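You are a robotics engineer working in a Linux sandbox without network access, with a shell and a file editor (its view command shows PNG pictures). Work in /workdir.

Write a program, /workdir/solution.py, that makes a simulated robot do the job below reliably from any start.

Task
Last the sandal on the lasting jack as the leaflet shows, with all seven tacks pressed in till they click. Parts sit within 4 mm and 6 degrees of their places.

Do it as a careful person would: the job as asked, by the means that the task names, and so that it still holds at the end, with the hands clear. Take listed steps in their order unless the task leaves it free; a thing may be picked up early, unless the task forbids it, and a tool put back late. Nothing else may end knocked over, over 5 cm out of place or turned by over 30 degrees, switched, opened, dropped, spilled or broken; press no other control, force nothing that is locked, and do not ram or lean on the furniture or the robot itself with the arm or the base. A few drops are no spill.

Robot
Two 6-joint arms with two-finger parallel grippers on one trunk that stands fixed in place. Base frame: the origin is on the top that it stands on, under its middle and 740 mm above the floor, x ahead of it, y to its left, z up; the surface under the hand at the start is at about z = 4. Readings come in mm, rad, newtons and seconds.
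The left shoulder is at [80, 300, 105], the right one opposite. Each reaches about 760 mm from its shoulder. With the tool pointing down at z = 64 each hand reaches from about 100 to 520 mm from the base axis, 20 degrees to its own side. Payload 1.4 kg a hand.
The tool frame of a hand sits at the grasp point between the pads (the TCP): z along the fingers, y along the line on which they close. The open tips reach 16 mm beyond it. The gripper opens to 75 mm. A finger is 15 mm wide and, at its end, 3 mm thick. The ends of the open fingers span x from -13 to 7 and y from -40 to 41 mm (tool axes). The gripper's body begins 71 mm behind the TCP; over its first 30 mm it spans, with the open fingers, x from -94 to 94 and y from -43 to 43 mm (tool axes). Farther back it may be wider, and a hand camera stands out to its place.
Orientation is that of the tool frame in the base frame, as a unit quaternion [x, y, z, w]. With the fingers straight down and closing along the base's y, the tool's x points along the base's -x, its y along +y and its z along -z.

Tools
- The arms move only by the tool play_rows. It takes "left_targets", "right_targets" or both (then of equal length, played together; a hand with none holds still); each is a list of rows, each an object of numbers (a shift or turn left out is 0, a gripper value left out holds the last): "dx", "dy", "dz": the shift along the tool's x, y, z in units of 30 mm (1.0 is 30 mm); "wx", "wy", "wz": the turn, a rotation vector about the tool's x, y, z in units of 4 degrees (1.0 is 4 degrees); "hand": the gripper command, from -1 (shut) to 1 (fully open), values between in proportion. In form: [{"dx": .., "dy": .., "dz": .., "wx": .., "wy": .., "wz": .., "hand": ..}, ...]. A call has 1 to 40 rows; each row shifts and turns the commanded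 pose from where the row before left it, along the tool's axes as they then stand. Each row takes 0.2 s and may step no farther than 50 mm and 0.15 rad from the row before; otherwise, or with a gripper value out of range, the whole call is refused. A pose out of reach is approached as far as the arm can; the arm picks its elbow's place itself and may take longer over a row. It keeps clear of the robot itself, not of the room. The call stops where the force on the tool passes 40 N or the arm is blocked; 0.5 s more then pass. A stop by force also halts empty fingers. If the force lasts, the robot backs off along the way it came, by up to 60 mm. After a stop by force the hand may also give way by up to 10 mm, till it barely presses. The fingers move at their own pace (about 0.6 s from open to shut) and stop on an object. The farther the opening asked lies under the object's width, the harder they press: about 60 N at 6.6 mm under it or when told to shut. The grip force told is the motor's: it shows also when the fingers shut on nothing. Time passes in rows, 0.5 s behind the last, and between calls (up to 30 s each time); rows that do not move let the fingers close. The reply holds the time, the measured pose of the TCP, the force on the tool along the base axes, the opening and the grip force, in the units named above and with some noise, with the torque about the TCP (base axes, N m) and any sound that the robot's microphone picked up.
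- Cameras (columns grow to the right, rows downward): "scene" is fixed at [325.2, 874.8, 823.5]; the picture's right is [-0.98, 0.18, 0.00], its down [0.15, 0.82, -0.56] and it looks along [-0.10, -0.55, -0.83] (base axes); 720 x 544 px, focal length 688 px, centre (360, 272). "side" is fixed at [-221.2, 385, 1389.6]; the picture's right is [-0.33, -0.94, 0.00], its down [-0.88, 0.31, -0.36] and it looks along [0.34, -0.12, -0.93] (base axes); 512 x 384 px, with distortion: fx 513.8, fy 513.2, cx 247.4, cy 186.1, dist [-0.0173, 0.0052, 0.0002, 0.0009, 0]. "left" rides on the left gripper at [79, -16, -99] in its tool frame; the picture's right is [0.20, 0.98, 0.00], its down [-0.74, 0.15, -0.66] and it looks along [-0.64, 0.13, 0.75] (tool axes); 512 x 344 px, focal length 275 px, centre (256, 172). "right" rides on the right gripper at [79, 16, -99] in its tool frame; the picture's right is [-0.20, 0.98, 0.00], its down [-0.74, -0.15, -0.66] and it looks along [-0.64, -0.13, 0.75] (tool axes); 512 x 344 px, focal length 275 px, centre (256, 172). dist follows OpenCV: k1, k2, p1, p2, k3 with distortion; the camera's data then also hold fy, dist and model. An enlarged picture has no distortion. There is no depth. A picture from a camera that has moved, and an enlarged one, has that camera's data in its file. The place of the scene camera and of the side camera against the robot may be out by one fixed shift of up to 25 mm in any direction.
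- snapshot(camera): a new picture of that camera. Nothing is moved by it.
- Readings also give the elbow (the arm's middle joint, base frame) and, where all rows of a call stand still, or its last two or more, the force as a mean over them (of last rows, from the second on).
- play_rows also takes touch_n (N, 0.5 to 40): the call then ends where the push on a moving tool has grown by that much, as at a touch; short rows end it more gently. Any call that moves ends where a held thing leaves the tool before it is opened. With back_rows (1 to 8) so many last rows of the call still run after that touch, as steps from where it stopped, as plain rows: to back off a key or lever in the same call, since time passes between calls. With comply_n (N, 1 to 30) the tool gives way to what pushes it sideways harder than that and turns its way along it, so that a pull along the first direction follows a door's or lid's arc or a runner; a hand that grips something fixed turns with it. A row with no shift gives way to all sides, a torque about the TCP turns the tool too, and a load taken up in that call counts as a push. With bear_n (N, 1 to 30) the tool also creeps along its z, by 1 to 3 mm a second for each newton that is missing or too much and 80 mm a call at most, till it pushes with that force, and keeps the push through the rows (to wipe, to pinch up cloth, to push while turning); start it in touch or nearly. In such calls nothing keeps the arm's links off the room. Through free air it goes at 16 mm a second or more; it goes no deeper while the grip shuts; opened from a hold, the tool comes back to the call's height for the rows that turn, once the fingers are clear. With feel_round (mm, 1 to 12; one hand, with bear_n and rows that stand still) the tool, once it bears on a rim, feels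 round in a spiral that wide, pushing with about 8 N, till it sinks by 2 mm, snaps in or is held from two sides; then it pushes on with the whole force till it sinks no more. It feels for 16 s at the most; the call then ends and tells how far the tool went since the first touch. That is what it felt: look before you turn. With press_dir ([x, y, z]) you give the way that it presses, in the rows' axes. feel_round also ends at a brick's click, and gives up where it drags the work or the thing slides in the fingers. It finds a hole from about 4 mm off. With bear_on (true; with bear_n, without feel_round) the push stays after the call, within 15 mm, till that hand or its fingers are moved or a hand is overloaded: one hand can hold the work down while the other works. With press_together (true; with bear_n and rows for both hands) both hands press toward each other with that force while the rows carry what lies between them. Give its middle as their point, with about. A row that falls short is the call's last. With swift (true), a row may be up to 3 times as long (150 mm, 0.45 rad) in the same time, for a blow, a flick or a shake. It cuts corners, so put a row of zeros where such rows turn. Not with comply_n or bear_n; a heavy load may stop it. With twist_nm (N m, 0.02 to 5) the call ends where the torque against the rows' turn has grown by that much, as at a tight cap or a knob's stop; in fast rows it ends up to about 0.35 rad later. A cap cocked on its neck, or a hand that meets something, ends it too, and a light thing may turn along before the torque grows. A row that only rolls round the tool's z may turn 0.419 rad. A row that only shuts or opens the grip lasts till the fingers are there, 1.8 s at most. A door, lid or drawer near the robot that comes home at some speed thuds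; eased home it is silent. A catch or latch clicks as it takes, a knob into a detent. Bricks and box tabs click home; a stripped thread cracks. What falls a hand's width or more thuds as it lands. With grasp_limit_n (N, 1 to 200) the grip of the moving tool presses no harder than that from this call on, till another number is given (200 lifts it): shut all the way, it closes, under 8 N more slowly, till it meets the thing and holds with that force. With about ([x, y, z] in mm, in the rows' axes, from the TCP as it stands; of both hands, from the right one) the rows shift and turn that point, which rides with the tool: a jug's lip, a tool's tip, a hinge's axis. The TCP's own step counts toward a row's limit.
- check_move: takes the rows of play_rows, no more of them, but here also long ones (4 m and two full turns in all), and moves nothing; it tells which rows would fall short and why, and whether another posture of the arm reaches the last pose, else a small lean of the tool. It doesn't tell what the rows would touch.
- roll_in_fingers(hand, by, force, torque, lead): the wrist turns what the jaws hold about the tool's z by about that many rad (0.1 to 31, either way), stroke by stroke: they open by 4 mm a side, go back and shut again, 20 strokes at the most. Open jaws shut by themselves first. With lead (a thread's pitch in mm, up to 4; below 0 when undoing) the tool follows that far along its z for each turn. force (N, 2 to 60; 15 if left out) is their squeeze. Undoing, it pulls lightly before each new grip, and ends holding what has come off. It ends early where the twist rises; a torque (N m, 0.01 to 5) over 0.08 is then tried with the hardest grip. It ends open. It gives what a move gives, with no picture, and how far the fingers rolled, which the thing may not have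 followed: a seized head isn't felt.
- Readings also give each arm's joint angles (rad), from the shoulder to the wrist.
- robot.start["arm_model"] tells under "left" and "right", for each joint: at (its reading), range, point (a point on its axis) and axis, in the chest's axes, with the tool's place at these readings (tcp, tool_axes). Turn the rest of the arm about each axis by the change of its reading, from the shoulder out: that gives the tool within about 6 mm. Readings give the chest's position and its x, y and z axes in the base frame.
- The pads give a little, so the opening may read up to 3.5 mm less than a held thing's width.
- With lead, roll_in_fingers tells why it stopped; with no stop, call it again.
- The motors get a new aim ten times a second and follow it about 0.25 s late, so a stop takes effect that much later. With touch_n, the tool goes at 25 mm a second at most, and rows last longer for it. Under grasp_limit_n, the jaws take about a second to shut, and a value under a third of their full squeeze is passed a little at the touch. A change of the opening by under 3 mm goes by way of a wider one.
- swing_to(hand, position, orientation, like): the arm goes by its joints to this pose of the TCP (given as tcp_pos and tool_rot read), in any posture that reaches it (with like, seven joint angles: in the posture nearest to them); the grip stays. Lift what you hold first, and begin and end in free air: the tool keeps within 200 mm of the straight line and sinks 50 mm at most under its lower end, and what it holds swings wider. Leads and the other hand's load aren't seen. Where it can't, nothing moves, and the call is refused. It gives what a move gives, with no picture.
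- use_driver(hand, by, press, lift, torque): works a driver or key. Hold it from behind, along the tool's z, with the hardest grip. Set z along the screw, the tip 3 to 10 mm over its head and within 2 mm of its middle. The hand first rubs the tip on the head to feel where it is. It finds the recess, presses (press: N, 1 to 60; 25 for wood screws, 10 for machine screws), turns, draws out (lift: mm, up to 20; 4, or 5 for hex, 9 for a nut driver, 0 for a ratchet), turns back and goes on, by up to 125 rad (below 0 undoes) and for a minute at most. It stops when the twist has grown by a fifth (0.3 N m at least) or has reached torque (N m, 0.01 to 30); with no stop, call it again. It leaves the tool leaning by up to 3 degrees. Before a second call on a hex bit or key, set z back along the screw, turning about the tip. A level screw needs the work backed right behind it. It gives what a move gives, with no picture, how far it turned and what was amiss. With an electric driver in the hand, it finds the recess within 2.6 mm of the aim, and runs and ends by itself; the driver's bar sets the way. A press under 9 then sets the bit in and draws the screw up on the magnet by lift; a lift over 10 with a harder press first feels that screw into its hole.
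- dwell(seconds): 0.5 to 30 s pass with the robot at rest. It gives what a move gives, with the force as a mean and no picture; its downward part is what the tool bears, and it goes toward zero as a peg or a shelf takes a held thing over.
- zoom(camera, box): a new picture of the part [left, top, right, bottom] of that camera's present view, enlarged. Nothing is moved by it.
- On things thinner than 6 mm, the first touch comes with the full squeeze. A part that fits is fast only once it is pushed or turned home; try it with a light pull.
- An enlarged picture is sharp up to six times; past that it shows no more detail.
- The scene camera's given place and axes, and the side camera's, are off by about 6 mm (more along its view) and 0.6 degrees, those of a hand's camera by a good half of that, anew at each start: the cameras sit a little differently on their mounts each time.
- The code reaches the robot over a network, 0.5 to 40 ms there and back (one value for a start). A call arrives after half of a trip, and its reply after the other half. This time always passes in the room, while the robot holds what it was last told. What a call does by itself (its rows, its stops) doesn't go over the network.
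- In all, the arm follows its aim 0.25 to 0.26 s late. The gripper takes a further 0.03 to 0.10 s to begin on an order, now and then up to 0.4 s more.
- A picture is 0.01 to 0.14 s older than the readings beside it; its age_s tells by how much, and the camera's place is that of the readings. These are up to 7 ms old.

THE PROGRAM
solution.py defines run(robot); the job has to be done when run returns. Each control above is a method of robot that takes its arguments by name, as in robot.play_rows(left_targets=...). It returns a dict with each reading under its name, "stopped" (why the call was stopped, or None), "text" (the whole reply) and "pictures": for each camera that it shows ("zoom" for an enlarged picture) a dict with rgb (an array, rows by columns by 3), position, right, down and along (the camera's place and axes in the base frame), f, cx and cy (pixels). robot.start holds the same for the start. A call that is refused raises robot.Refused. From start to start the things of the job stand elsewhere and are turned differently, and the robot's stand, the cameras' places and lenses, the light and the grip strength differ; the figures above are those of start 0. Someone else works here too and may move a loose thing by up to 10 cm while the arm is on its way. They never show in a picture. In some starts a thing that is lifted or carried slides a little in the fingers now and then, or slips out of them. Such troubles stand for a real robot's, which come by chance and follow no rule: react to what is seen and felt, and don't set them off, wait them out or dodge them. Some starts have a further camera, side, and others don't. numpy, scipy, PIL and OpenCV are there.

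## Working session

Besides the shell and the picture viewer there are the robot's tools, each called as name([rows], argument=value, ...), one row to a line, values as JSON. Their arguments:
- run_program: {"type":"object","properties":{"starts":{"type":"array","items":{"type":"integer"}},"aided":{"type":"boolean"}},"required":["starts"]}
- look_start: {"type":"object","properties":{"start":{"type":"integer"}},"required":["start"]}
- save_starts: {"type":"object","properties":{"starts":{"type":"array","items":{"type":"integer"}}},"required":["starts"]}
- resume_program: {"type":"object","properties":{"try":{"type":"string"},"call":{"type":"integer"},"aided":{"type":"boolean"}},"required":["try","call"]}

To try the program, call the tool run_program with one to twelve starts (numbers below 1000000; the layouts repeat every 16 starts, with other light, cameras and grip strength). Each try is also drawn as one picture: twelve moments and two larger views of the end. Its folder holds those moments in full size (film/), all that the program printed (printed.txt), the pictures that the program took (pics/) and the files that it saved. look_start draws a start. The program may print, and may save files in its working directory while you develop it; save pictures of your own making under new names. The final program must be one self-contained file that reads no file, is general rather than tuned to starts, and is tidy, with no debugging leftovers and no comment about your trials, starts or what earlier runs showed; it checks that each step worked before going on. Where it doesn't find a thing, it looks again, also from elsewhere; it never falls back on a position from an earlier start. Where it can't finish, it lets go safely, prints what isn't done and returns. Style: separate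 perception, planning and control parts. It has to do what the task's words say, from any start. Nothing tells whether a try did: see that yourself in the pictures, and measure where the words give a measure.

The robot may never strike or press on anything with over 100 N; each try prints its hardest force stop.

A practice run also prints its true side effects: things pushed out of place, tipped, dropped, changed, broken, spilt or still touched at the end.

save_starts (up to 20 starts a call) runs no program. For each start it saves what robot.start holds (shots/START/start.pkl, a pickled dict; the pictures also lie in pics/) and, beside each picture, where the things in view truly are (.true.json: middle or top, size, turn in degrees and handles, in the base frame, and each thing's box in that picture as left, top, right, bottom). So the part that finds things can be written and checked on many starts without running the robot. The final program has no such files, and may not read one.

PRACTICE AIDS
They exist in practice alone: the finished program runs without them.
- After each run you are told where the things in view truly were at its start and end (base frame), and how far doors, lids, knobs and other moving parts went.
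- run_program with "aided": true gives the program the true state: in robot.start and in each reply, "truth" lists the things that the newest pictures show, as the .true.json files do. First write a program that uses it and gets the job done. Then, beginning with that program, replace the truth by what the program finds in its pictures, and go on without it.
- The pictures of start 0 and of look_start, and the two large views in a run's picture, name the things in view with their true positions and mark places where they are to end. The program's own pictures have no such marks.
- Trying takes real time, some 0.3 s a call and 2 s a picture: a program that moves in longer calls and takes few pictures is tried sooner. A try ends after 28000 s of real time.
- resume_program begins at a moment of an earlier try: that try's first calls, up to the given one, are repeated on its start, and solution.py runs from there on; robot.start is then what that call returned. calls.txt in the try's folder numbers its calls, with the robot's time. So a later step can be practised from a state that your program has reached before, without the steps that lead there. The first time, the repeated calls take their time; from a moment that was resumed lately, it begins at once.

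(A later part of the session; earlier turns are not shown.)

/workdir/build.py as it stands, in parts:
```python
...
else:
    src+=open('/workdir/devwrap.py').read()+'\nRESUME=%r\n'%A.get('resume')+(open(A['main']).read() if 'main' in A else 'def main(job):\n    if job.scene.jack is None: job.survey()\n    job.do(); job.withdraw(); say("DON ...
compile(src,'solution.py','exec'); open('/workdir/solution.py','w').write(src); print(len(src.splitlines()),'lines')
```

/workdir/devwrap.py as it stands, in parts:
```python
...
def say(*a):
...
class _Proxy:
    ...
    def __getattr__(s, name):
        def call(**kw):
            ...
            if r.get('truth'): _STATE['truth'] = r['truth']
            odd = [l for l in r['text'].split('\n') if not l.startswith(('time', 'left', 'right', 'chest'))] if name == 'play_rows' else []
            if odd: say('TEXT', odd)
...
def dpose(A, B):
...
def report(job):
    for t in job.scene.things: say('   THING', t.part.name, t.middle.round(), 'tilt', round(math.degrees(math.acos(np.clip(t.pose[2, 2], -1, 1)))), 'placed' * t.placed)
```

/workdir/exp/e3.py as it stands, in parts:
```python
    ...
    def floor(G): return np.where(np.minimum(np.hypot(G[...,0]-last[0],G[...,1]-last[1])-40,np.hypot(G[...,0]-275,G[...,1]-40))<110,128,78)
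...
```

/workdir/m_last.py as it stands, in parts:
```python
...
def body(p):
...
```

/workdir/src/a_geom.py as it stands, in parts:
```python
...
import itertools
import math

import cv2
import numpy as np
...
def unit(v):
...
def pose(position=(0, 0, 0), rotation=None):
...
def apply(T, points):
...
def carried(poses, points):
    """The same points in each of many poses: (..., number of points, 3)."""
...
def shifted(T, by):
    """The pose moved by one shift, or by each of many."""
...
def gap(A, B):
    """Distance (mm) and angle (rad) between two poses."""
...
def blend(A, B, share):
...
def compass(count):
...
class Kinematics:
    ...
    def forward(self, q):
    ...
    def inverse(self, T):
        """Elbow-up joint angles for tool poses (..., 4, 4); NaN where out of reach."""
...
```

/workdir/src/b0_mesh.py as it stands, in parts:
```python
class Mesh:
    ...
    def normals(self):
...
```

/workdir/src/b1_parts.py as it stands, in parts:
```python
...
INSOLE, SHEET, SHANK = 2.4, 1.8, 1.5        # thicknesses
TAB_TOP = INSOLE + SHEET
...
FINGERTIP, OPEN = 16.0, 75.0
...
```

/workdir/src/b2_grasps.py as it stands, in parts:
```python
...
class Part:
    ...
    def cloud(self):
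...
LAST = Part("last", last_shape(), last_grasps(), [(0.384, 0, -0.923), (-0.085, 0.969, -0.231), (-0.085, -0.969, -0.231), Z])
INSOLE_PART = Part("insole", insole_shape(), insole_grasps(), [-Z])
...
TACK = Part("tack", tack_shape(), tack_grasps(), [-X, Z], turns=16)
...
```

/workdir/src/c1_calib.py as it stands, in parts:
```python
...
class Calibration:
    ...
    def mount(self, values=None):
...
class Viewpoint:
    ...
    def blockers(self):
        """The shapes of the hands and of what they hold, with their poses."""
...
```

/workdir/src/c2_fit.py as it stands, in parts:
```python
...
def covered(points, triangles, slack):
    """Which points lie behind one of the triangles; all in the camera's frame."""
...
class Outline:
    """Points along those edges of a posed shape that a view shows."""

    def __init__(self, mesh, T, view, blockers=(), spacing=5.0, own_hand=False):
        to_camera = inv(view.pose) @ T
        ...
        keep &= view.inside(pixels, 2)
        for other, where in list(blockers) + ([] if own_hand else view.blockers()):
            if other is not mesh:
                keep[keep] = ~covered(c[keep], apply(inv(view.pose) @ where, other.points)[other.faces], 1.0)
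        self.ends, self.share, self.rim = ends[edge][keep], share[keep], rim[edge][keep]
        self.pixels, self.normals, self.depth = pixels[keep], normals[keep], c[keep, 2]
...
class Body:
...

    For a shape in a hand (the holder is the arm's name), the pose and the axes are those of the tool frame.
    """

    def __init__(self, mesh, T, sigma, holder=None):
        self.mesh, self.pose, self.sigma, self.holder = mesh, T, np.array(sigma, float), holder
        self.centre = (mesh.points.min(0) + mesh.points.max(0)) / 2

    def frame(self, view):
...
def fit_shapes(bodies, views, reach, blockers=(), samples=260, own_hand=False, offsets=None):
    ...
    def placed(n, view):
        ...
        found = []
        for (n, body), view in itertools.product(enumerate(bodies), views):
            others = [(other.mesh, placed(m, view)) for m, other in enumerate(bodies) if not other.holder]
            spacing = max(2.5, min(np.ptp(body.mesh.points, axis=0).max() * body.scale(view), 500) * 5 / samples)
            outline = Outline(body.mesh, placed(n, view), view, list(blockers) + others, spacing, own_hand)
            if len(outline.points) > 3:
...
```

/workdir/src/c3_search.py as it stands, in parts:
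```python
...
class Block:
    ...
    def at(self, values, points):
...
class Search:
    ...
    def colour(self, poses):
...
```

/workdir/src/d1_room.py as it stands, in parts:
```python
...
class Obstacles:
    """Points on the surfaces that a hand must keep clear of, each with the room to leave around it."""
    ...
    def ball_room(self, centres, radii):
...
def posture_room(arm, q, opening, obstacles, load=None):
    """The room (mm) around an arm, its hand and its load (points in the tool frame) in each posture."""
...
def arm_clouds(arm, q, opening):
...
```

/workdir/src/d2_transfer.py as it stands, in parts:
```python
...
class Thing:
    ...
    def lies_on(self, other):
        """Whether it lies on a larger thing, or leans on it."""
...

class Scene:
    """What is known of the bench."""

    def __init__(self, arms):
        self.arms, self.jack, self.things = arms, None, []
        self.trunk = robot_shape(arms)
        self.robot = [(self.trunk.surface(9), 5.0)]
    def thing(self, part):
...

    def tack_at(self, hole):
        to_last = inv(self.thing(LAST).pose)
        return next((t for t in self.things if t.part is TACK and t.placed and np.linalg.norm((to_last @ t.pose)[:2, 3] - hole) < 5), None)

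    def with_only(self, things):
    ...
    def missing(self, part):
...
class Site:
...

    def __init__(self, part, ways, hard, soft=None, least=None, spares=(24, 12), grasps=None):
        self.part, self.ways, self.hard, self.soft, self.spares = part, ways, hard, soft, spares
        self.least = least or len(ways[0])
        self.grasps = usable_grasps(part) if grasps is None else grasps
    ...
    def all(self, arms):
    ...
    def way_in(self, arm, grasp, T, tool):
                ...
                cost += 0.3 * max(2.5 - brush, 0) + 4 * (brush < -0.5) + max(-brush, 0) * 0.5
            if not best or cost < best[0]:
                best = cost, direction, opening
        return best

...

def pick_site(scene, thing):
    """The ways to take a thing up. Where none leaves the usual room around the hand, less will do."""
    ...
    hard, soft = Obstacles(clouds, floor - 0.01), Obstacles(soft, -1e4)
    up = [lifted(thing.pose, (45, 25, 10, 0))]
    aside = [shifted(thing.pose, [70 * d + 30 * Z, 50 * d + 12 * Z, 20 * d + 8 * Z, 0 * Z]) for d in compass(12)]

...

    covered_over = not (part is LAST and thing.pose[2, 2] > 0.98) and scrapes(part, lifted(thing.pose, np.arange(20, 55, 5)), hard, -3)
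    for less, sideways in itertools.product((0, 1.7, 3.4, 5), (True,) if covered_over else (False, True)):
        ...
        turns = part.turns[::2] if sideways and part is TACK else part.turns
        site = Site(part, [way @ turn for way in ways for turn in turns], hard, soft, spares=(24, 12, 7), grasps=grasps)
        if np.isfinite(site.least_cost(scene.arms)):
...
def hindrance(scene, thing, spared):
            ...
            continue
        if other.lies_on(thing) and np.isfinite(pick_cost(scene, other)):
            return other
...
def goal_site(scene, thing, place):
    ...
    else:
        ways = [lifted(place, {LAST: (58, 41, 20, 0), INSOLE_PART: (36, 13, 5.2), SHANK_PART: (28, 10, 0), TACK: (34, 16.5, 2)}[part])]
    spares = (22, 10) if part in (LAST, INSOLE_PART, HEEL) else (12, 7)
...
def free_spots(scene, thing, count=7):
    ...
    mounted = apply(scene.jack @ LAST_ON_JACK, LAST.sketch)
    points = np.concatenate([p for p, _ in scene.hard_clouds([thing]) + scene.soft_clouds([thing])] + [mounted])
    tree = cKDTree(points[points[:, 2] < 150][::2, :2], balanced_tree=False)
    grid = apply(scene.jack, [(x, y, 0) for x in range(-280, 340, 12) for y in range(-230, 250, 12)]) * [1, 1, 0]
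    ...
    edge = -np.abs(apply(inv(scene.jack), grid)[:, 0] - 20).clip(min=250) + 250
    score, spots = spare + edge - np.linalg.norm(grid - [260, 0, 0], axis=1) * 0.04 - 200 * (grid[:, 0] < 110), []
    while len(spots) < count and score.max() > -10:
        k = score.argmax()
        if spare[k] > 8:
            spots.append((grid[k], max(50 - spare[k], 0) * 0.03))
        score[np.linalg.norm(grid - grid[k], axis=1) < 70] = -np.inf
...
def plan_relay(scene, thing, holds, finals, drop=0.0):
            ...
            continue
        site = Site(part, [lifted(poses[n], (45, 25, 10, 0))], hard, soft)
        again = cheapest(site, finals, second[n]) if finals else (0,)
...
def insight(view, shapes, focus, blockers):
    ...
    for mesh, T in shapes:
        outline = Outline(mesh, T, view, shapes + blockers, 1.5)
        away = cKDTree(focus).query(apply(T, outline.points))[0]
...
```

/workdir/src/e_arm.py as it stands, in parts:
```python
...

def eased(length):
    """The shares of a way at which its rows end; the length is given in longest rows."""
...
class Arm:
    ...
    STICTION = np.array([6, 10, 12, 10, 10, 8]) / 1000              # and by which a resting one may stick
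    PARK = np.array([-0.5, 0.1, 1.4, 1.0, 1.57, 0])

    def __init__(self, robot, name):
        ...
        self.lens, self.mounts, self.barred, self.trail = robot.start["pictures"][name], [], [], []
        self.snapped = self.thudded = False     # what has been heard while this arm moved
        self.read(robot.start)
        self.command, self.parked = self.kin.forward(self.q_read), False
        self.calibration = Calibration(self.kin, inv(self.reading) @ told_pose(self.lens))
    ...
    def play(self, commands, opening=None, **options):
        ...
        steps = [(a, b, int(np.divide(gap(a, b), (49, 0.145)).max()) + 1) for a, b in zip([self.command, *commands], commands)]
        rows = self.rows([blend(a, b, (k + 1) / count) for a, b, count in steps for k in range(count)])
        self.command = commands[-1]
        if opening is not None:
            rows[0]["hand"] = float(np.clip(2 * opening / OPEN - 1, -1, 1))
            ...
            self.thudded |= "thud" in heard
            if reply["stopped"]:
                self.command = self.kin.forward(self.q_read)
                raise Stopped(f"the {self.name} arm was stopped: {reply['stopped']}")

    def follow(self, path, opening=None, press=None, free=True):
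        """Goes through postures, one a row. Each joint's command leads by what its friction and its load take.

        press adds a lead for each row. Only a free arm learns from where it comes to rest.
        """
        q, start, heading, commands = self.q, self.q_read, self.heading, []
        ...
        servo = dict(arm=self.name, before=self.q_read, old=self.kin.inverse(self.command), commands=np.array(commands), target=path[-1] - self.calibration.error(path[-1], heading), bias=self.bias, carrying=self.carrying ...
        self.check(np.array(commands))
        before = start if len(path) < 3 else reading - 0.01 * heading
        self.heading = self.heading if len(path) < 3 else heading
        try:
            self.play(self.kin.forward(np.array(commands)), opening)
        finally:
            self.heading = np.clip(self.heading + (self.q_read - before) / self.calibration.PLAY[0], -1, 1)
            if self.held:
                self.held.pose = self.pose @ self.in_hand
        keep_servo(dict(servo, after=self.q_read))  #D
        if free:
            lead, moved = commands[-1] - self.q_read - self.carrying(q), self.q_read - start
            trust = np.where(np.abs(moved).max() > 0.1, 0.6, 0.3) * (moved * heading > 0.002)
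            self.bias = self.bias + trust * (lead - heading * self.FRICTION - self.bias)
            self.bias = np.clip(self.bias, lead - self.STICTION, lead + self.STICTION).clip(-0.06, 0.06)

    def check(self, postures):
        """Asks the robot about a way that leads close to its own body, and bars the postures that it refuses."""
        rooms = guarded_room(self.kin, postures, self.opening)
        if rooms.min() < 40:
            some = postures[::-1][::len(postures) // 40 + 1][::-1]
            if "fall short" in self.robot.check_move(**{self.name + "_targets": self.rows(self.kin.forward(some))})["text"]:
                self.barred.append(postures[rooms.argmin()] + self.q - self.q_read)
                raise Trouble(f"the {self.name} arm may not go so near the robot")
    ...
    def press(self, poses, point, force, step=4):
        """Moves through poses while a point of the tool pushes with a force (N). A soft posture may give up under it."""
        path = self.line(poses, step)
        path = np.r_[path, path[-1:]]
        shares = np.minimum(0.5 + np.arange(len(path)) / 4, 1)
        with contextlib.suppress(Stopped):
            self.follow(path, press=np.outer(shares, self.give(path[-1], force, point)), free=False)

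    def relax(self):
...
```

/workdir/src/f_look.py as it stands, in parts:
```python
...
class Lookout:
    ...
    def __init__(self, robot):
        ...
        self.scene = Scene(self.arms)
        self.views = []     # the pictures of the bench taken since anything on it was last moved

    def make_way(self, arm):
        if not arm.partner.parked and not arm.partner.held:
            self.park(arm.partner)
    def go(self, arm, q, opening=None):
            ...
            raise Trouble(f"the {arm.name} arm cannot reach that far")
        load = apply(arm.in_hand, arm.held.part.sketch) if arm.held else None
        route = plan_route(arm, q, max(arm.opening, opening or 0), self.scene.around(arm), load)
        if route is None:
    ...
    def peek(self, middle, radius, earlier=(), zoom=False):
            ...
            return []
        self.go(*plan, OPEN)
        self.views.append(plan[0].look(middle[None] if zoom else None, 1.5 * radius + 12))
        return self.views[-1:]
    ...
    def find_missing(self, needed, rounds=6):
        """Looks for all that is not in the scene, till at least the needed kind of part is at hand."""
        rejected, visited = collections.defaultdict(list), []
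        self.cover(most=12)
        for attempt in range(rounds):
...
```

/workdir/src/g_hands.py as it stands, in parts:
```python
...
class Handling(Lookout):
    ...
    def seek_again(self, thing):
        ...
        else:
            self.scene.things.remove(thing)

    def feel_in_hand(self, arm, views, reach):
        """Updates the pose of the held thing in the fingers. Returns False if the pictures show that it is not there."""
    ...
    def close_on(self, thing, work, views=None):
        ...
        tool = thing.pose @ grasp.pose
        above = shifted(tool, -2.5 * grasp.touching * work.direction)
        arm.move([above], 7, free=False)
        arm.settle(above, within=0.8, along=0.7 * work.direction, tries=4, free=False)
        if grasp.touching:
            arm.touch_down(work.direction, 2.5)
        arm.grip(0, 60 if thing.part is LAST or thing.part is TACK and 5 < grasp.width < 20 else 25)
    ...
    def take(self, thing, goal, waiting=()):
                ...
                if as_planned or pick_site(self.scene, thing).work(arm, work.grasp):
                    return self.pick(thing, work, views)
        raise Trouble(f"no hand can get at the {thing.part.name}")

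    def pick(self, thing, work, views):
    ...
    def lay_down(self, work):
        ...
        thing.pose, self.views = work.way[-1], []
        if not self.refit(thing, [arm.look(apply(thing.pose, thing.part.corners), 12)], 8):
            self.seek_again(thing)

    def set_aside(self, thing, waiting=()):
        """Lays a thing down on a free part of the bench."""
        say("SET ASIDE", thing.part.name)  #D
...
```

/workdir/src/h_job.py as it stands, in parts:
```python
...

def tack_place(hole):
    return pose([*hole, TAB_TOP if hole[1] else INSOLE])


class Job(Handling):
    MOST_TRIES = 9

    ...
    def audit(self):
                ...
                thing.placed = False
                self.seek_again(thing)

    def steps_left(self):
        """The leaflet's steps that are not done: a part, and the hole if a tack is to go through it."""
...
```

```bash
cd /workdir && python - <<'E'
s=open('devwrap.py').read()
s=s.replace("if not l.startswith(('time', 'left', 'right', 'chest'))]","if not l.startswith(('time', 'left_', 'right_', 'chest', 'stops so far'))]")
s=s.replace("'placed' * t.placed","'placed' * bool(t.placed)")
open('devwrap.py','w').write(s)
E
cat > exp/m21.py <<'E'
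def main(job):
    L,R=job.arms
    for a in job.arms: a.travel([a.q - [0, 0.4, 0, 0, 0, 0]])
    def there_and_back(arm,T,name):
        home,h=arm.command,arm.reading
        for goal in (T,home):
            try: arm.play([blend(arm.command,goal,(k+1)/14) for k in range(14)])
            except Stopped as e: say('stopped',e)
            say(name,'off goal',dpose(goal,arm.reading),'keys',[k for k in _STATE['reply'] if not k.startswith(('left_','right_'))], _STATE['reply']['stopped'])
        arm.command=arm.kin.forward(arm.q_read); arm.play([home])
    there_and_back(L,shifted(L.command,[420,0,100]),'far')
    there_and_back(L,shifted(L.command,[-290,0,-60]),'foot')
    R.play([shifted(R.command,[0,230,30])])
    there_and_back(L,shifted(L.command,[0,-330,30]),'other arm')
    for y in range(-150,-330,-20):
        say(y, job.robot.check_move(left_targets=L.rows([shifted(L.command,[0,y,30])]))['text'][:110], posture_room(L,L.kin.inverse(shifted(L.command,[0,y,30]))[None],75,Obstacles(arm_clouds(R,R.q,75),-1e3)).round())
E
python build.py main=exp/m21.py
```

```text
3327 lines
```

run_program(starts=[2])

```text
start 2: the program ran to its end; ended at 24 s after 17 calls; force stops 0; side effects: none; picture: runs/046_start2/film.png
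truly, at the start (base frame, mm): flat-soled last middle [423.0, 127.0, 56.0], turned -90.0 degrees; punched insole middle [413.0, -143.0, 15.0], turned -90.0 degrees; short shank middle [499.0, -163.0, 1.0], turned -156.0 degrees; pink vamp strap middle [367.0, 88.0, 17.0], turned 22.0 degrees; glitter toe band middle [125.0, -108.0, 16.0], turned 66.0 degrees; gold heel piece middle [145.0, 32.0, 14.0], turned -105.0 degrees; lasting tack middle [346.0, -87.0, 6.0], turned 18.0 degrees; lasting tack middle [210.0, -99.0, 6.0], turned 26.0 degrees; lasting tack middle [181.0, 302.0, 6.0], turned -167.0 degrees; lasting tack middle [510.0, 169.0, 6.0], turned -107.0 degrees; lasting tack middle [518.0, -29.0, 6.0], turned 117.0 degrees; lasting tack middle [189.0, 106.0, 6.0], turned 90.0 degrees; lasting tack middle [332.0, 315.0, 6.0], turned -172.0 degrees; jewel stud middle [438.0, -394.0, 22.0], turned 0.0 degrees; bent shank middle [258.0, -372.0, 35.0], turned 0.0 degrees; tall silver strap middle [470.0, -462.0, 34.0], turned 0.0 degrees
truly, at the end (base frame, mm): flat-soled last middle [423.0, 127.0, 56.0], turned -90.0 degrees; punched insole middle [413.0, -143.0, 15.0], turned -90.0 degrees; short shank middle [499.0, -163.0, 1.0], turned -156.0 degrees; pink vamp strap middle [367.0, 88.0, 17.0], turned 22.0 degrees; glitter toe band middle [125.0, -108.0, 16.0], turned 66.0 degrees; gold heel piece middle [145.0, 32.0, 14.0], turned -105.0 degrees; lasting tack middle [346.0, -87.0, 6.0], turned 18.0 degrees; lasting tack middle [210.0, -99.0, 6.0], turned 26.0 degrees; lasting tack middle [181.0, 302.0, 6.0], turned -167.0 degrees; lasting tack middle [510.0, 169.0, 6.0], turned -107.0 degrees; lasting tack middle [518.0, -29.0, 6.0], turned 117.0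 degrees; lasting tack middle [189.0, 106.0, 6.0], turned 90.0 degrees; lasting tack middle [332.0, 315.0, 6.0], turned -172.0 degrees; bent shank middle [258.0, -372.0, 35.0], turned 0.0 degrees; jewel stud middle [438.0, -394.0, 22.0], turned 0.0 degrees; left footbed middle [311.0, -454.0, 33.0], turned 0.0 degrees
MPLE + self.most_slack, eps=0.03)
                      ~~~~~~~~~~~~~~~^^^^^^^^^^^^^^^^^^^^^^^^^^^^^^^^^^^^^^^^^^^^^^^^^^^^^^^^^^^^^^^^^^^^^^^^^^^^^^^^^
  File "scipy/spatial/_ckdtree.pyx", line 794, in scipy.spatial._ckdtree.cKDTree.query
ValueError: 'x' must be finite, check for nan or inf values
```

```bash
cd /workdir && cut -c18-420 runs/046_start2/log.txt
```

```text
| TEXT ["left joints allow a turn about the tool's z of: [2.094, -2.094]"]
| TEXT ["right joints allow a turn about the tool's z of: [2.094, -2.094]"]
| TEXT ['left hand out of reach, approached as far as the arm can: row 3 (row 3: joint 4 at its end (1 is at the shoulder); short by 21.0 mm and 0.0 rad)', "left joints allow a turn about the tool's z of: [2.094, -2.094]"]
| far off goal [357.5  -0.2 -49.6] [ 0.1 -0.1  0. ] keys ['stopped', 'text', 'time', 'left hand out of reach, approached as far as the arm can', "left joints allow a turn about the tool's z of", 'chest position', 'chest axes', 'pictures'] None
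| TEXT ['left hand out of reach, approached as far as the arm can: row 11 (row 11: joint 4 at its end (1 is at the shoulder); short by 32.0 mm and 0.0 rad)', "left joints allow a turn about the tool's z of: [0.175, -0.175]"]
| far off goal [231.2  -0.2 -30.8] [ 0.1 -0.5 -0.2] keys ['stopped', 'text', 'time', 'left hand out of reach, approached as far as the arm can', "left joints allow a turn about the tool's z of", 'chest position', 'chest axes', 'pictures'] None
| TEXT ["left joints allow a turn about the tool's z of: [2.094, -2.094]"]
| TEXT ['left hand out of reach, approached as far as the arm can: row 11 (row 11: joint 4 at its end (1 is at the shoulder); short by 11.0 mm and 0.0 rad)', "left joints allow a turn about the tool's z of: [0.349, -0.175]"]
| foot off goal [-74.4   1.5  15.3] [-0.1 -0.3  0.2] keys ['stopped', 'text', 'time', 'left hand out of reach, approached as far as the arm can', "left joints allow a turn about the tool's z of", 'chest position', 'chest axes', 'pictures'] None
| TEXT ["left joints allow a turn about the tool's z of: [2.094, -2.094]"]
| foot off goal [-69.3  -0.4  15.4] [-0.   0.2  0.2] keys ['stopped', 'text', 'time', "left joints allow a turn about the tool's z of", 'chest position', 'chest axes', 'pictures'] None
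| TEXT ["left joints allow a turn about the tool's z of: [2.094, -2.094]"]
| TEXT ['right hand out of reach, approached as far as the arm can: row 3 (row 3: joint 4 at its end (1 is at the shoulder); short by 23.0 mm and 0.0 rad)', "right joints allow a turn about the tool's z of: [1.745, -2.443]"]
| TEXT ['left hand out of reach, approached as far as the arm can: row 8 (row 8: joint 4 at its end (1 is at the shoulder); short by 24.0 mm and 0.0 rad)', "left joints allow a turn about the tool's z of: [2.618, -1.571]"]
| other arm off goal [  5.8 165.8  13.3] [ 0.1 -0.4  0.4] keys ['stopped', 'text', 'time', 'left hand out of reach, approached as far as the arm can', "left joints allow a turn about the tool's z of", 'chest position', 'chest axes', 'pictures'] None
| TEXT ["left joints allow a turn about the tool's z of: [1.571, -2.618]"]
| other arm off goal [  3.5 165.4  15.1] [-0.2 -0.4  0.2] keys ['stopped', 'text', 'time', "left joints allow a turn about the tool's z of", 'chest position', 'chest axes', 'pictures'] None
| TEXT ["left joints allow a turn about the tool's z of: [2.094, -2.094]"]
| -150 left hand would fall short: row 1 (row 1: joint 4 at its end (1 is at the shoulder); short by 31.0 mm and 0.0  [20.]
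| -170 left hand would fall short: row 1 (row 1: joint 4 at its end (1 is at the shoulder); short by 45.0 mm and 0.0  [20.]
| -190 left hand would fall short: row 1 (row 1: joint 4 at its end (1 is at the shoulder); short by 59.0 mm and 0.0  [20.]
| -210 left hand would fall short: row 1 (row 1: joint 4 at its end (1 is at the shoulder); short by 74.0 mm and 0.0  [20.]
| Traceback (most recent call last):
py", line 3301, in run


py", line 3327, in main
bot.check_move(left_targets=L.rows([shifted(L.command,[0,y,30])]))['text'][:110], posture_room(L,L.kin.inverse(shifted(L.command,[0,y,30]))[None],75,Obstacles(arm_clouds(R,R.q,75),-1e3)).round())
                                                                                  ~~~~~~~~~~~~^^^^^^^^^^^^^^^^^^^^^^^^^^^^^^^^^^^^^^^^^^^^^^^^^^^^^^^^^^^^^^^^^^^^^^^^^^^^^^^^^^^^^^^^^^^^
py", line 1438, in posture_room
acles.hand_room(tools, opening, arm.balls),
~~~~~~~~~~~~~~~^^^^^^^^^^^^^^^^^^^^^^^^^^^
py", line 1393, in hand_room
imum(self.ball_room(carried(tools, balls[:, :3]), balls[:, 3] + 3).min(1),
     ~~~~~~~~~~~~~~^^^^^^^^^^^^^^^^^^^^^^^^^^^^^^^^^^^^^^^^^^^^^^^
py", line 1377, in ball_room
ex = self.tree.query(centres, distance_upper_bound=np.max(radii) + AMPLE + self.most_slack, eps=0.03)
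     ~~~~~~~~~~~~~~~^^^^^^^^^^^^^^^^^^^^^^^^^^^^^^^^^^^^^^^^^^^^^^^^^^^^^^^^^^^^^^^^^^^^^^^^^^^^^^^^^
tial/_ckdtree.pyx", line 794, in scipy.spatial._ckdtree.cKDTree.query
ust be finite, check for nan or inf values

| CHECKPOINT end
| real 23.13941192626953
```

```bash
cd /workdir && sed -n '/STEP last None 2/,/STEP last None 3/p' runs/044_start22/log.txt | sed 's/ cpu *[0-9]*|/|/; s/  */ /g' | grep "refit\|in hand\|examined\|shut" | cut -c1-110; ./ov 044_start22 0044 0046 0050 0057 0063 | tail -1; sed -n '/^def shade/,/^def find_jack/p' src/c3_search.py | head -150
```

```text
 44 111s| refit toe band 0.86 0.95 [-0.5 0.7 1.6] [-0.9 -0.6 1.5] [-0.5 -0.4 -0.1]
 46 113s| refit toe band 0.87 1.9 [ 1.3 -0.5 -0.5] [-0. 1.3 -0.5] [ 0.2 0.2 -0.2]
 48 117s| shut toe band 21.3 21.6 for 22.0 [ 0. -0.4 1.4] [ 0.2 -0. 0.2]
 50 119s| in hand toe band 0.9 0.68 [ 0.2 -0.9 -0.7] [0.2 1.2 0.4]
 57 130s| refit toe band 0.24 1.0 [-1.7 -2.1 -5.4] [-0.7 -1.7 -5.7] [-1.2 -0.7 3.4]
 61 136s| examined toe band [ 169. -151. 15.] [ 160. -158. 19.] 0.67 0.67
 63 142s| refit vamp strap 0.09 0.69 [-6.7 6.1 7.6] [-7. -1.1 6.8] [-11.3 -0.3 -0.3]
 67 148s| examined vamp strap [ 293. -107. 13.] [277. 4. 98.] 0.39 -0.09
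['0044_refit', '0046_refit', '0050_inhand', '0057_refit', '0063_refit']
def shade(part, T, view, rival=None):
    """How far one picture shows a part's colour (1) rather than the bench's or a rival's (-1) where the part should be."""
    points = apply(T, part.tinted)
    pixels = view.project(points)
    column, row = np.round(pixels[view.inside(pixels)]).astype(int).T
    clear = ~hand_mask(view)[row, column]
    return (likeness(view, part) - likeness(view, rival))[row, column][clear].sum() / (clear.sum() + 3)


def spun_like(T, other):
    """A round part's pose, turned about its own axis till it is nearest to the other pose."""
    x = T[:3, :3].T @ other[:3, 0]
    return T @ pose(rotation=rot(Z * math.atan2(x[1], x[0])))


def squeezed(in_hand, planned):
    """Where shutting fingers leave a part: as planned, but for where it was in the plane of the pads."""
    change = in_hand @ inv(planned)
    return twist(np.r_[change[:3, 3] * [1, 0, 1], rotvec(change) * [0, 1, 0]]) @ planned


def find_jack(views):
```

View /tmp/a.png

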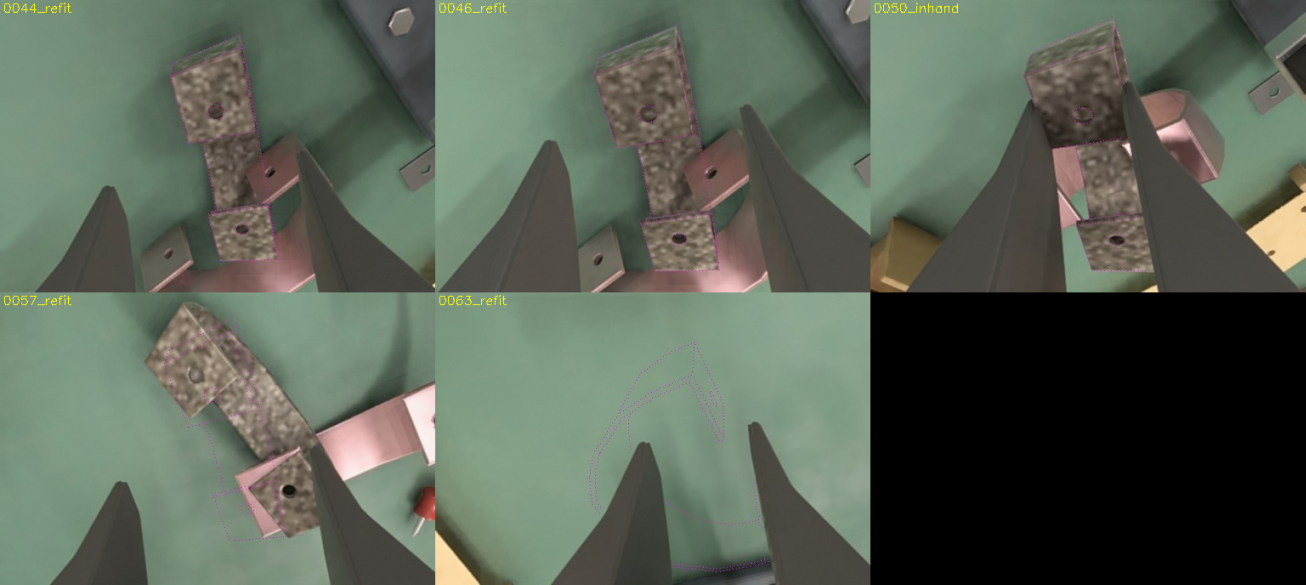

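```bash
cd /workdir && sed -n '/^class Search/,/^def shade/p' src/c3_search.py; sed -n '/^def find_parts/,/^def [a-z_]*(.*/p' src/c3_search.py; grep -n "^SURE" src/*.py; sed -n '/^def likeness/,/^def /p' src/c3_search.py
```

```text
class Search:
    """A search for a part's pose near one place."""

    def __init__(self, part, middle, views, ignored=(), blockers=()):
        self.part, self.middle, self.blockers = part, middle, blockers
        self.views = best_views(views, middle, part.radius, 7)
        self.spread, self.step = max(0.45 * part.radius, 8.4), max(part.radius / 15, 1.2)
        reach = part.radius + self.spread
        self.block = Block(pose(), (middle - reach).clip([-1e4, -1e4, -2]), middle + reach, 0.8 * self.step)
        self.votes = self.block.votes(self.views, part, ignored) if self.views else None

    def colour(self, poses):
        return self.block.at(self.votes, carried(poses, self.part.tinted)).mean(-1)

    def resting(self):
        """Likely poses among those in which the part lies still on something level."""
        part, found = self.part, []
        steps = np.arange(-self.spread, self.spread + 0.1, self.step)
        for rest in part.rests:
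            level = max(self.middle[2] - part.middle(rest)[2], 0)
            heights = [0] if part is JACK_PART else np.unique(np.r_[0, np.maximum(level + self.step * np.arange(-3, 4, 1.5), 0)])
            shifts = np.stack(np.meshgrid(steps, steps, heights), -1).reshape(-1, 3)
            count = 1 if part is TACK and abs(rest[2, 2]) > 0.9 else int(2.6 * part.radius / self.step)
            for yaw in np.arange(count // (2 if part is SHANK_PART else 1)) * 2 * math.pi / count:
                T = pose(rotation=rot(Z * yaw)) @ rest
                T = shifted(T, (self.middle - apply(T, part.tinted.mean(0))) * [1, 1, 0])
                colours = self.colour(shifted(T, shifts)) + 0.03 * (shifts[:, 2] == 0)
                best = np.argsort(-colours)[:40]
                found.append((colours[best[0]], T, shifts[best], colours[best]))
        poses = []
        for _, T, shifts, colours in sorted(found, key=lambda item: -item[0])[:36]:
            edges = np.mean([edge_scores(part.mesh, T, part.middle(T), shifts, v, self.step) for v in self.views[:3]], 0)
            poses.append(((colours + 3 * edges).max(), shifted(T, shifts[(colours + 3 * edges).argmax()])))
        return [T for _, T in sorted(poses, key=lambda item: -item[0])]

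    def tumbled(self):
        """Likely poses among all, for a part that leans on something."""
        part, rng, count = self.part, np.random.default_rng(0), 2500
        poses = shifted(np.eye(4), self.middle + rng.normal(0, self.spread / 2, (count, 3)))
        poses[:, :3, :3] = Rotation.random(count, random_state=rng).as_matrix()
        to_middle = pose(-part.centre)
        scores = self.colour(poses @ to_middle)
        for k, size in enumerate(np.geomspace(0.3, 0.03, 60)):
            tried = shifted(poses, rng.normal(0, 0.6 * size * part.radius, (len(poses), 3)))
            tried[:, :3, :3] = Rotation.from_rotvec(rng.normal(0, size, (len(poses), 3))).as_matrix() @ poses[:, :3, :3]
            tried[:, 2, 3] -= np.minimum(carried(tried @ to_middle, part.corners)[..., 2].min(1), 0)
            new = self.colour(tried @ to_middle)
            poses[new > scores], scores = tried[new > scores], np.maximum(new, scores)
            order = np.argsort(-scores)[:max(int(len(poses) * 0.955), 150)]
            poses, scores = poses[order], scores[order]
        if part in (INSOLE_PART, SHANK_PART):
            poses[poses[:, 2, 2] < 0] @= pose(rotation=rot(X * math.pi))
        return list(poses @ to_middle)

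    def fitted(self, T, sigma, rarity=0.0):
        fit = fit_shape(self.part.mesh, T, self.views[:5], 2 * self.step, sigma, self.blockers, samples=160)
        rarity += 0.07 * (self.part is TACK and T[2, 2] < -0.9)
        fit.merit = fit.support + 0.5 * min(self.colour(fit.pose), 0.7) - 0.25 - 0.3 * max(1.6 - fit.seen, 0) - rarity
        return fit

    def best(self, expected=()):
        """The best fit; its merit is near 1 where both the edges and the colour are right."""
        if not self.views:
            return Fit(np.eye(4))
        starts = list(expected) + distinct(self.part, self.resting(), 14 if self.part is TACK else 6)
        fits = [self.fitted(T, (10, 10, 3, 0.02, 0.02, 0.3)) for T in starts]
        if max(fit.merit for fit in fits) < 0.9 and self.part not in (TACK, JACK_PART):
            starts = [max(fits, key=lambda fit: fit.merit).pose] + distinct(self.part, self.tumbled(), 8)
            fits += [self.fitted(T, (10, 10, 10, 0.3, 0.3, 0.3), 0.04) for T in starts]
        return max(fits, key=lambda fit: fit.merit)


def distinct(part, poses, count):
    chosen = []
    for T in poses:
        if len(chosen) < count and all(gap(T, other @ turn)[1] > 0.3 for other in chosen for turn in part.turns):
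            chosen.append(T)
    return chosen


def shade(part, T, view, rival=None):
def find_parts(part, views, jack, known, count, ignored, rejected, on_sole=False):
    """Fits for so many parts of one kind on the bench or the sole, apart from the known (part, pose) pairs; the best first."""
    same = [other.middle(T) for other, T in known if other is part]
    blockers = [(JACK, jack)] + [(other.mesh, T) for other, T in known if other is LAST]
    alike = [(other.mesh, T) for other, T in known if other is part or {other, part} <= GREY_PARTS]
    block = work_block(jack, {LAST: 80, INSOLE_PART: 26}.get(part, 32), (3, 3, 13) if part is LAST else (3, 3, 5))
    block = Block(jack @ LAST_ON_JACK, (-15, -55, 3), (240, 55, 23), (3, 3, 5)) if on_sole else block
    expected = [jack @ LAST_ON_STAND] if part is LAST else []
    fits = []
    for place in blobs(part, views, ignored + alike, block, count + 3 + len(rejected)):
        if sum(fit.merit > SURE for fit in fits) < count:
            near = [T for T in expected if np.linalg.norm(part.middle(T) - place) < 0.7 * part.radius]
            fit = Search(part, place, views, ignored + alike, blockers).best(near)
            say("  found", part.name, place.round(), part.middle(fit.pose).round(), round(fit.support, 2), round(fit.merit, 2))  #D
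            fit.merit -= 0.25 * sum(np.linalg.norm(part.middle(fit.pose) - middle) < part.radius for middle in rejected)
            if all(np.linalg.norm(part.middle(fit.pose) - middle) > 9 for middle in same):
                fits.append(fit)
                same += [part.middle(fit.pose)] if fit.merit > SURE else []
    return sorted(fits, key=lambda fit: -fit.merit)[:count]


def blind_spot(views, jack, explained, visited, hunting):
src/c3_search.py:12:SURE = 0.8      # the merit of a fit that needs no further look
def likeness(view, part):
    """For each pixel, how like a part's colour it is (0 to 1); None stands for the bench."""
    if ("like", part) not in view.cache:
        hue = np.float32(HUES[part])
        off = (((hues(view) - view.calibration.bench_hue - hue[:2]) / hue[2:]) ** 2).sum(2)
        view.cache["like", part] = (1 / (1 + (off / 2.5) ** 2)).astype(np.float16)
    return view.cache["like", part].astype(np.float32)


def open_sight(view):
```

```bash
cd /workdir && head -22 src/a_geom.py | grep -n "import" ; python - <<'E'
from sub import sub
# ---------------- arm
sub('a_','import math\n','import math\nimport re\n')
sub('e_','''        self.snapped = self.thudded = False     # what has been heard while this arm moved
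''','''        self.snapped = self.thudded = False     # what has been heard while this arm moved
        self.doubt = 0.0        # how little the commanded pose is known since a move was cut short (0 to 1)
''')
sub('e_','''        rows = self.rows([blend(a, b, (k + 1) / count) for a, b, count in steps for k in range(count)])
        self.command = commands[-1]
''','''        poses = [self.command] + [blend(a, b, (k + 1) / count) for a, b, count in steps for k in range(count)]
        rows, self.command = self.rows(poses[1:]), commands[-1]
''')
sub('e_','''            if reply["stopped"]:
                self.command = self.kin.forward(self.q_read)
                raise Stopped(f"the {self.name} arm was stopped: {reply['stopped']}")
''','''            if reply["stopped"]:
                self.command, self.doubt = self.kin.forward(self.q_read), 1.0
                raise Stopped(f"the {self.name} arm was stopped: {reply['stopped']}")
            if short := re.search(r"out of reach.*?row (\\d+).*?short by ([\\d.]+) mm and ([\\d.]+) rad", reply["text"]):
                before, aim = poses[first + int(short[1]) - 1:][:2]
                share = np.divide([float(short[2]), float(short[3])], np.add(gap(before, aim), (0.5, 0.01))).max()
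                self.command, self.doubt = blend(aim, before, min(share, 1)), 0.7
                raise Barred(f"the {self.name} arm has fallen short")
''')
sub('e_','''def eased(length):''','''class Barred(Stopped):
    """The robot kept the arm from a pose."""


def eased(length):''')
sub('e_','''        self.check(np.array(commands))
''','''        if press is None:
            self.check(np.array(commands))
''')
sub('e_','''            self.play(self.kin.forward(np.array(commands)), opening)
        finally:''','''            self.play(self.kin.forward(np.array(commands)), opening)
        except Barred:
            self.barred += [path[-1]] * (press is None)
            raise
        finally:''')
sub('e_','''        if free:
            lead, moved = commands[-1] - self.q_read - self.carrying(q), self.q_read - start
            trust = np.where(np.abs(moved).max() > 0.1, 0.6, 0.3) * (moved * heading > 0.002)
            self.bias = self.bias + trust * (lead - heading * self.FRICTION - self.bias)
            self.bias = np.clip(self.bias, lead - self.STICTION, lead + self.STICTION).clip(-0.06, 0.06)
''','''        if free:
            self.learn(commands[-1], self.q_read - start, heading)

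    def learn(self, command, moved, heading):
        """Learns from where a free move has ended how the joints sag, and what the commanded pose truly is."""
        lead, far = command - self.q_read - self.carrying(self.q), np.abs(moved).max() > 0.1
        error = self.doubt * (lead - heading * self.FRICTION - self.bias)
        error += lead - error - np.clip(lead - error, -0.04, 0.04)
        self.command, lead = self.kin.forward(command - error), lead - error
        self.doubt = min(self.doubt / (1 + self.doubt * far), 0.6) * (self.doubt > 0.1)
        self.bias = self.bias + (0.6 if far else 0.3) * (moved * heading > 0.002) * (lead - heading * self.FRICTION - self.bias)
        self.bias = np.clip(self.bias, lead - self.STICTION, lead + self.STICTION)
''')
sub('e_','''        """Moves through poses while a point of the tool pushes with a force (N). A soft posture may give up under it."""
        path = self.line(poses, step)
        path = np.r_[path, path[-1:]]
        shares = np.minimum(0.5 + np.arange(len(path)) / 4, 1)
        with contextlib.suppress(Stopped):
            self.follow(path, press=np.outer(shares, self.give(path[-1], force, point)), free=False)
''','''        """Moves through poses while a point of the tool pushes with a force (N), or with what a soft posture bears.

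        Returns by how much the links then bend, so that the tool is not as far along as it reads.
        """
        path = self.line(poses, step)
        path, lead = np.r_[path, path[-1:]], self.give(path[-1], force, point)
        shares = np.minimum(0.5 + np.arange(len(path)) / 4, 1) * min(self.MOST_LEAD / np.abs(lead).max(), 1)
        with contextlib.suppress(Stopped):
            self.follow(path, press=np.outer(shares, lead), free=False)
        return self.BENDING * np.dot(apply(self.command, point) - apply(self.reading, point), unit(force))
''')
sub('e_','''    PARK = np.array(''','''    MOST_LEAD = 0.19        # rad; an arm that trails by more counts as blocked
    BENDING = 0.09          # what the links give, as a share of what the motors give
    PARK = np.array(''')
# ---------------- fit
sub('c2_','''    """Points along those edges of a posed shape that a view shows."""

    def __init__(self, mesh, T, view, blockers=(), spacing=5.0, own_hand=False):''','''    """Points along those edges of a posed shape that a view shows, a margin (mm) clear of the hands and their loads."""

    def __init__(self, mesh, T, view, blockers=(), spacing=5.0, own_hand=False, margin=0.0):''')
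sub('c2_','''        for other, where in list(blockers) + ([] if own_hand else view.blockers()):
            if other is not mesh:
                keep[keep] = ~covered(c[keep], apply(inv(view.pose) @ where, other.points)[other.faces], 1.0)
''','''        hands = [] if own_hand else view.blockers()
        for (other, where), clear in [(posed, 0) for posed in blockers] + [(posed, margin) for posed in hands]:
            if other is not mesh:
                triangles = apply(inv(view.pose) @ where, other.points)[other.faces]
                for aside in {0, -clear, clear}:
                    keep[keep] = ~covered(c[keep] + aside * np.pad(normals[keep], ((0, 0), (0, 1))), triangles, 1.0)
''')
sub('c2_','''    For a shape in a hand (the holder is the arm's name), the pose and the axes are those of the tool frame.
    """

    def __init__(self, mesh, T, sigma, holder=None):
        self.mesh, self.pose, self.sigma, self.holder = mesh, T, np.array(sigma, float), holder
''','''    For a shape in a hand (the holder is the arm's name), the pose and the axes are those of the tool frame.
    Stale views are those taken before it last moved.
    """

    def __init__(self, mesh, T, sigma, holder=None, stale=()):
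        self.mesh, self.pose, self.sigma, self.holder, self.stale = mesh, T, np.array(sigma, float), holder, stale
''')
sub('c2_','''        for (n, body), view in itertools.product(enumerate(bodies), views):
            others = [(other.mesh, placed(m, view)) for m, other in enumerate(bodies) if not other.holder]
''','''        for n, body, view in [(n, body, view) for n, body in enumerate(bodies) for view in views if view not in body.stale]:
            others = [(other.mesh, placed(m, view)) for m, other in enumerate(bodies) if not other.holder and view not in other.stale]
''')
sub('c2_','''list(blockers) + others, spacing, own_hand)''','''list(blockers) + others, spacing, own_hand, 0 if body.holder else level)''')
sub('c3_','''        fit.merit = fit.support + 0.5 * min(self.colour(fit.pose), 0.7) - 0.25''','''        least = 0.15 if fit.support > 0.92 and self.part is not TACK else -1       # shiny parts may mirror the bench
        fit.merit = fit.support + 0.5 * np.clip(self.colour(fit.pose), least, 0.7) - 0.25''')
# ---------------- planning
sub('d2_','''        outline = Outline(mesh, T, view, shapes + blockers, 1.5)''','''        outline = Outline(mesh, T, view, shapes + blockers, 1.5, margin=2.0 * (mesh is shapes[0][0]))''')
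sub('d2_','INSOLE_PART: (36, 13, 5.2)','INSOLE_PART: (62, 13, 5.2)')
sub('d2_','''        self.arms, self.jack, self.things = arms, None, []
''','''        self.arms, self.jack, self.things, self.lost = arms, None, [], []
''')
sub('d2_','''    def tack_at(self, hole):
        to_last = inv(self.thing(LAST).pose)
        return next((t for t in self.things if t.part is TACK and t.placed and np.linalg.norm((to_last @ t.pose)[:2, 3] - hole) < 5), None)
''','''    def lose(self, thing):
        self.things.remove(thing)
        self.lost.append(thing)

    def tack_at(self, hole):
        """The tack that stands in a hole."""
        place = self.thing(LAST).pose @ tack_place(hole)
        return next((t for t in self.lying() if t.part is TACK and t.pose[2, 2] > 0.95 and gap(t.pose, place)[0] < 8), None)
''')
sub('d2_','''class Scene:
''','''def tack_place(hole):
    return pose([*hole, TAB_TOP if hole[1] else INSOLE])


class Scene:
''')
sub('h_','''def tack_place(hole):
    return pose([*hole, TAB_TOP if hole[1] else INSOLE])


''','')
sub('d2_','''    def __init__(self, part, ways, hard, soft=None, least=None, spares=(24, 12), grasps=None):
        self.part, self.ways, self.hard, self.soft, self.spares = part, ways, hard, soft, spares
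''','''    def __init__(self, part, ways, hard, soft=None, least=None, spares=(24, 12), grasps=None, by_sight=False):
        self.part, self.ways, self.hard, self.soft, self.spares, self.by_sight = part, ways, hard, soft, spares, by_sight
''')
sub('d2_','''            if not best or cost < best[0]:
                best = cost, direction, opening
''','''            if self.by_sight:
                middle = self.part.middle(T)
                rays = unit(carried(tools[3::2], arm.calibration.mount()[None, :3, 3]) - middle) * np.arange(16, 120, 4)[:, None]
                cost += 1.5 * (self.hard.ball_room(middle + rays, 2.0).min(1) < 0).sum()
            if not best or cost < best[0]:
                best = cost, direction, opening
''')
sub('d2_','''def pick_site(scene, thing):''','''def escape(thing, others):
    """The least level shift after which none of the others overhangs a thing, or None."""
    cell, own = 2.5, thing.cloud
    corner = own[:, :2].min(0) - 8 * cell
    tops = np.zeros((np.ptp(own[:, :2], axis=0) / cell).astype(int) + 17)
    for other in others:
        cells = np.floor((other.cloud[:, :2] - corner) / cell).astype(int)
        near = ((cells >= 0) & (cells < tops.shape)).all(1)
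        np.maximum.at(tops, tuple(cells[near].T), other.cloud[near, 2])

    def free(shift):
        return (tops[tuple((((own + shift)[:, :2] - corner) / cell).astype(int).T)] < own[:, 2] + 2).all()

    if free(0 * Z):
        return 0 * Z
    for far in (4, 8, 13):
        ways = np.array([way for way in compass(12) if free(far * way)])
        if len(ways):
            return (far + 2) * ways[np.argmax(ways @ ways.sum(0))]
    return None


def pick_site(scene, thing):''')
sub('d2_','''    up = [lifted(thing.pose, (45, 25, 10, 0))]
    aside''','''    aside''')
sub('d2_','''    covered_over = not''','''    up, shift = [lifted(thing.pose, (45, 25, 10, 0))], escape(thing, [t for t in scene.lying([thing]) if t.light])
    if part is not LAST and shift is not None and shift.any():
        up = list(filter(passable, [shifted(thing.pose, [shift + 45 * Z, shift + 20 * Z, shift + 2 * Z, 0 * Z])])) or up
    covered_over = not''')
sub('d2_','spares=(24, 12, 7), grasps=grasps)','spares=(24, 12, 7), grasps=grasps, by_sight=part.radius < 60)')
sub('d2_','''        if other.lies_on(thing) and np.isfinite(pick_cost(scene, other)):''','''        hooked = escape(thing, [other]) is None and escape(other, [thing]) is not None
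        if (hooked or other.lies_on(thing)) and np.isfinite(pick_cost(scene, other)):''')
sub('d2_','''    points = np.concatenate([p for p, _ in scene.hard_clouds([thing]) + scene.soft_clouds([thing])] + [mounted])
''','''    unknown = [t.cloud for t in scene.lost if scene.missing(t.part) > 0]
    points = np.concatenate([p for p, _ in scene.hard_clouds([thing]) + scene.soft_clouds([thing])] + [mounted] + unknown)
''')
sub('d2_','''    score, spots = spare + edge - np.linalg.norm(grid - [260, 0, 0], axis=1) * 0.04 - 200 * (grid[:, 0] < 110), []
''','''    cramped = sum(np.maximum(225 - np.linalg.norm(grid - arm.kin.base * [1, 1, 0], axis=1), 0) for arm in scene.arms)
    score, spots = spare + edge - np.linalg.norm(grid - [260, 0, 0], axis=1) * 0.04 - 200 * (grid[:, 0] < 110) - 0.4 * cramped, []
''')
sub('d2_','spots.append((grid[k], max(50 - spare[k], 0) * 0.03))','spots.append((grid[k], (max(50 - spare[k], 0) + cramped[k]) * 0.03))')
sub('d2_','''site = Site(part, [lifted(poses[n], (45, 25, 10, 0))], hard, soft)''','''site = Site(part, [lifted(poses[n], (45, 25, 10, 0))], hard, soft, by_sight=part.radius < 60)''')
# ---------------- lookout
sub('f_','''        load = apply(arm.in_hand, arm.held.part.sketch) if arm.held else None
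''','''        if posture_room(arm, q[None], arm.opening, Obstacles(arm_clouds(arm.partner, arm.partner.q, arm.partner.opening)))[0] < -3:
            raise Trouble(f"the {arm.partner.name} arm is in the way")
        load = apply(arm.in_hand, arm.held.part.sketch) if arm.held else None
''')
sub('f_','''        self.go(*plan, OPEN)
        self.views.append''','''        if not plan[0].partner.parked:
            self.park(plan[0].partner)
        self.go(*plan, OPEN)
        self.views.append''')
sub('f_','''        rejected, visited = collections.defaultdict(list), []
        self.cover(most=12)''','''        rejected, visited, self.sought = collections.defaultdict(list), [], len(self.scene.lost)
        self.cover(most=12)''')
sub('f_','''was last moved

''','''was last moved
        self.sought = 0     # how many of the lost things have been searched for

''')
# ---------------- hands
sub('g_','''            self.scene.things.remove(thing)

    def feel''','''            self.scene.lose(thing)

    def feel''')
sub('g_','''                self.scene.things.remove(thing)
                self.views = []''','''                self.scene.lose(thing)
                self.views = []''')
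sub('g_','''            self.seek_again(thing)
            raise Trouble(f"the {thing.part.name} is not where it was")''','''            self.seek_again(thing)
            thing.missed += [work.grasp.pose] * int(np.linalg.norm(thing.middle - thing.part.middle(before)) < 8)
            raise Trouble(f"the {thing.part.name} is not where it was")''')
sub('g_','''        above = shifted(tool, -2.5 * grasp.touching * work.direction)
''','''        touching = grasp.touching and (thing.part is not INSOLE_PART or thing.lowest < 6)
        above = shifted(tool, -2.5 * touching * work.direction)
''')
sub('g_','''        if grasp.touching:
            arm.touch_down''','''        if touching:
            arm.touch_down''')
sub('g_','''                    return self.pick(thing, work, views)
        raise Trouble''','''                    return self.pick(thing, work, views)
        self.seek_again(thing)
        raise Trouble''')
sub('g_','''12)], 8):
            self.seek_again(thing)
''','''12)], 8):
            self.seek_again(thing)
        if thing not in self.scene.things:
            raise Trouble(f"the {thing.part.name} is lost")
''')
E
grep -n "def blend" -A5 src/a_geom.py; grep -n "def gap" -A4 src/a_geom.py; grep -n "def carried" -A4 src/*.py; grep -n "def pushing_grasps" -A12 src/b2_grasps.py; grep -n "__eq__\|class View" src/c1_calib.py
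```

```text
1:import collections
2:import contextlib
3:import copy
4:import functools
5:import itertools
6:import math
8:import cv2
9:import numpy as np
10:from numpy.linalg import inv
11:from scipy import ndimage
12:from scipy.optimize import least_squares
13:from scipy.sparse.csgraph import dijkstra
14:from scipy.spatial import ConvexHull, cKDTree
15:from scipy.spatial.transform import Rotation
87:def blend(A, B, share):
88-    turn = rotvec(B[:3, :3] @ A[:3, :3].T)
89-    return pose(A[:3, 3] + share * (B[:3, 3] - A[:3, 3]), rot(share * turn) @ A[:3, :3])
90-
91-
92-def compass(count):
81:def gap(A, B):
82-    """Distance (mm) and angle (rad) between two poses."""
83-    cosine = (np.trace(A[:3, :3].T @ B[:3, :3]) - 1) / 2
84-    return np.linalg.norm(A[:3, 3] - B[:3, 3]), math.acos(min(1.0, max(-1.0, cosine)))
85-
src/a_geom.py:56:def carried(poses, points):
src/a_geom.py-57-    """The same points in each of many poses: (..., number of points, 3)."""
src/a_geom.py-58-    return points @ np.swapaxes(poses[..., :3, :3], -1, -2) + poses[..., None, :3, 3]
src/a_geom.py-59-
src/a_geom.py-60-
91:def pushing_grasps():
92-    """The shut fingers just above the middle of a tack's head."""
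93-    tilts = (-50, -35, -18, 0, 18, 35, 50)
94-    return [g._replace(pose=shifted(g.pose, -X * lowest_spot(g.pose)[0])) for g in grasps_across((0, 0, TACK_HEAD), Y, -Z, 0, -3, tilts)]
95-
96-
97-def lowest_spot(tool):
98-    """The middle of the fingertips' lowest part."""
99-    corners = apply(tool, FINGER_CORNERS[:12] * [1, 0, 1])
100-    return corners[corners[:, 2] < corners[:, 2].min() + 1].mean(0)
101-
102-
103-class Part:
49:class Viewpoint:
82:class View(Viewpoint):
```

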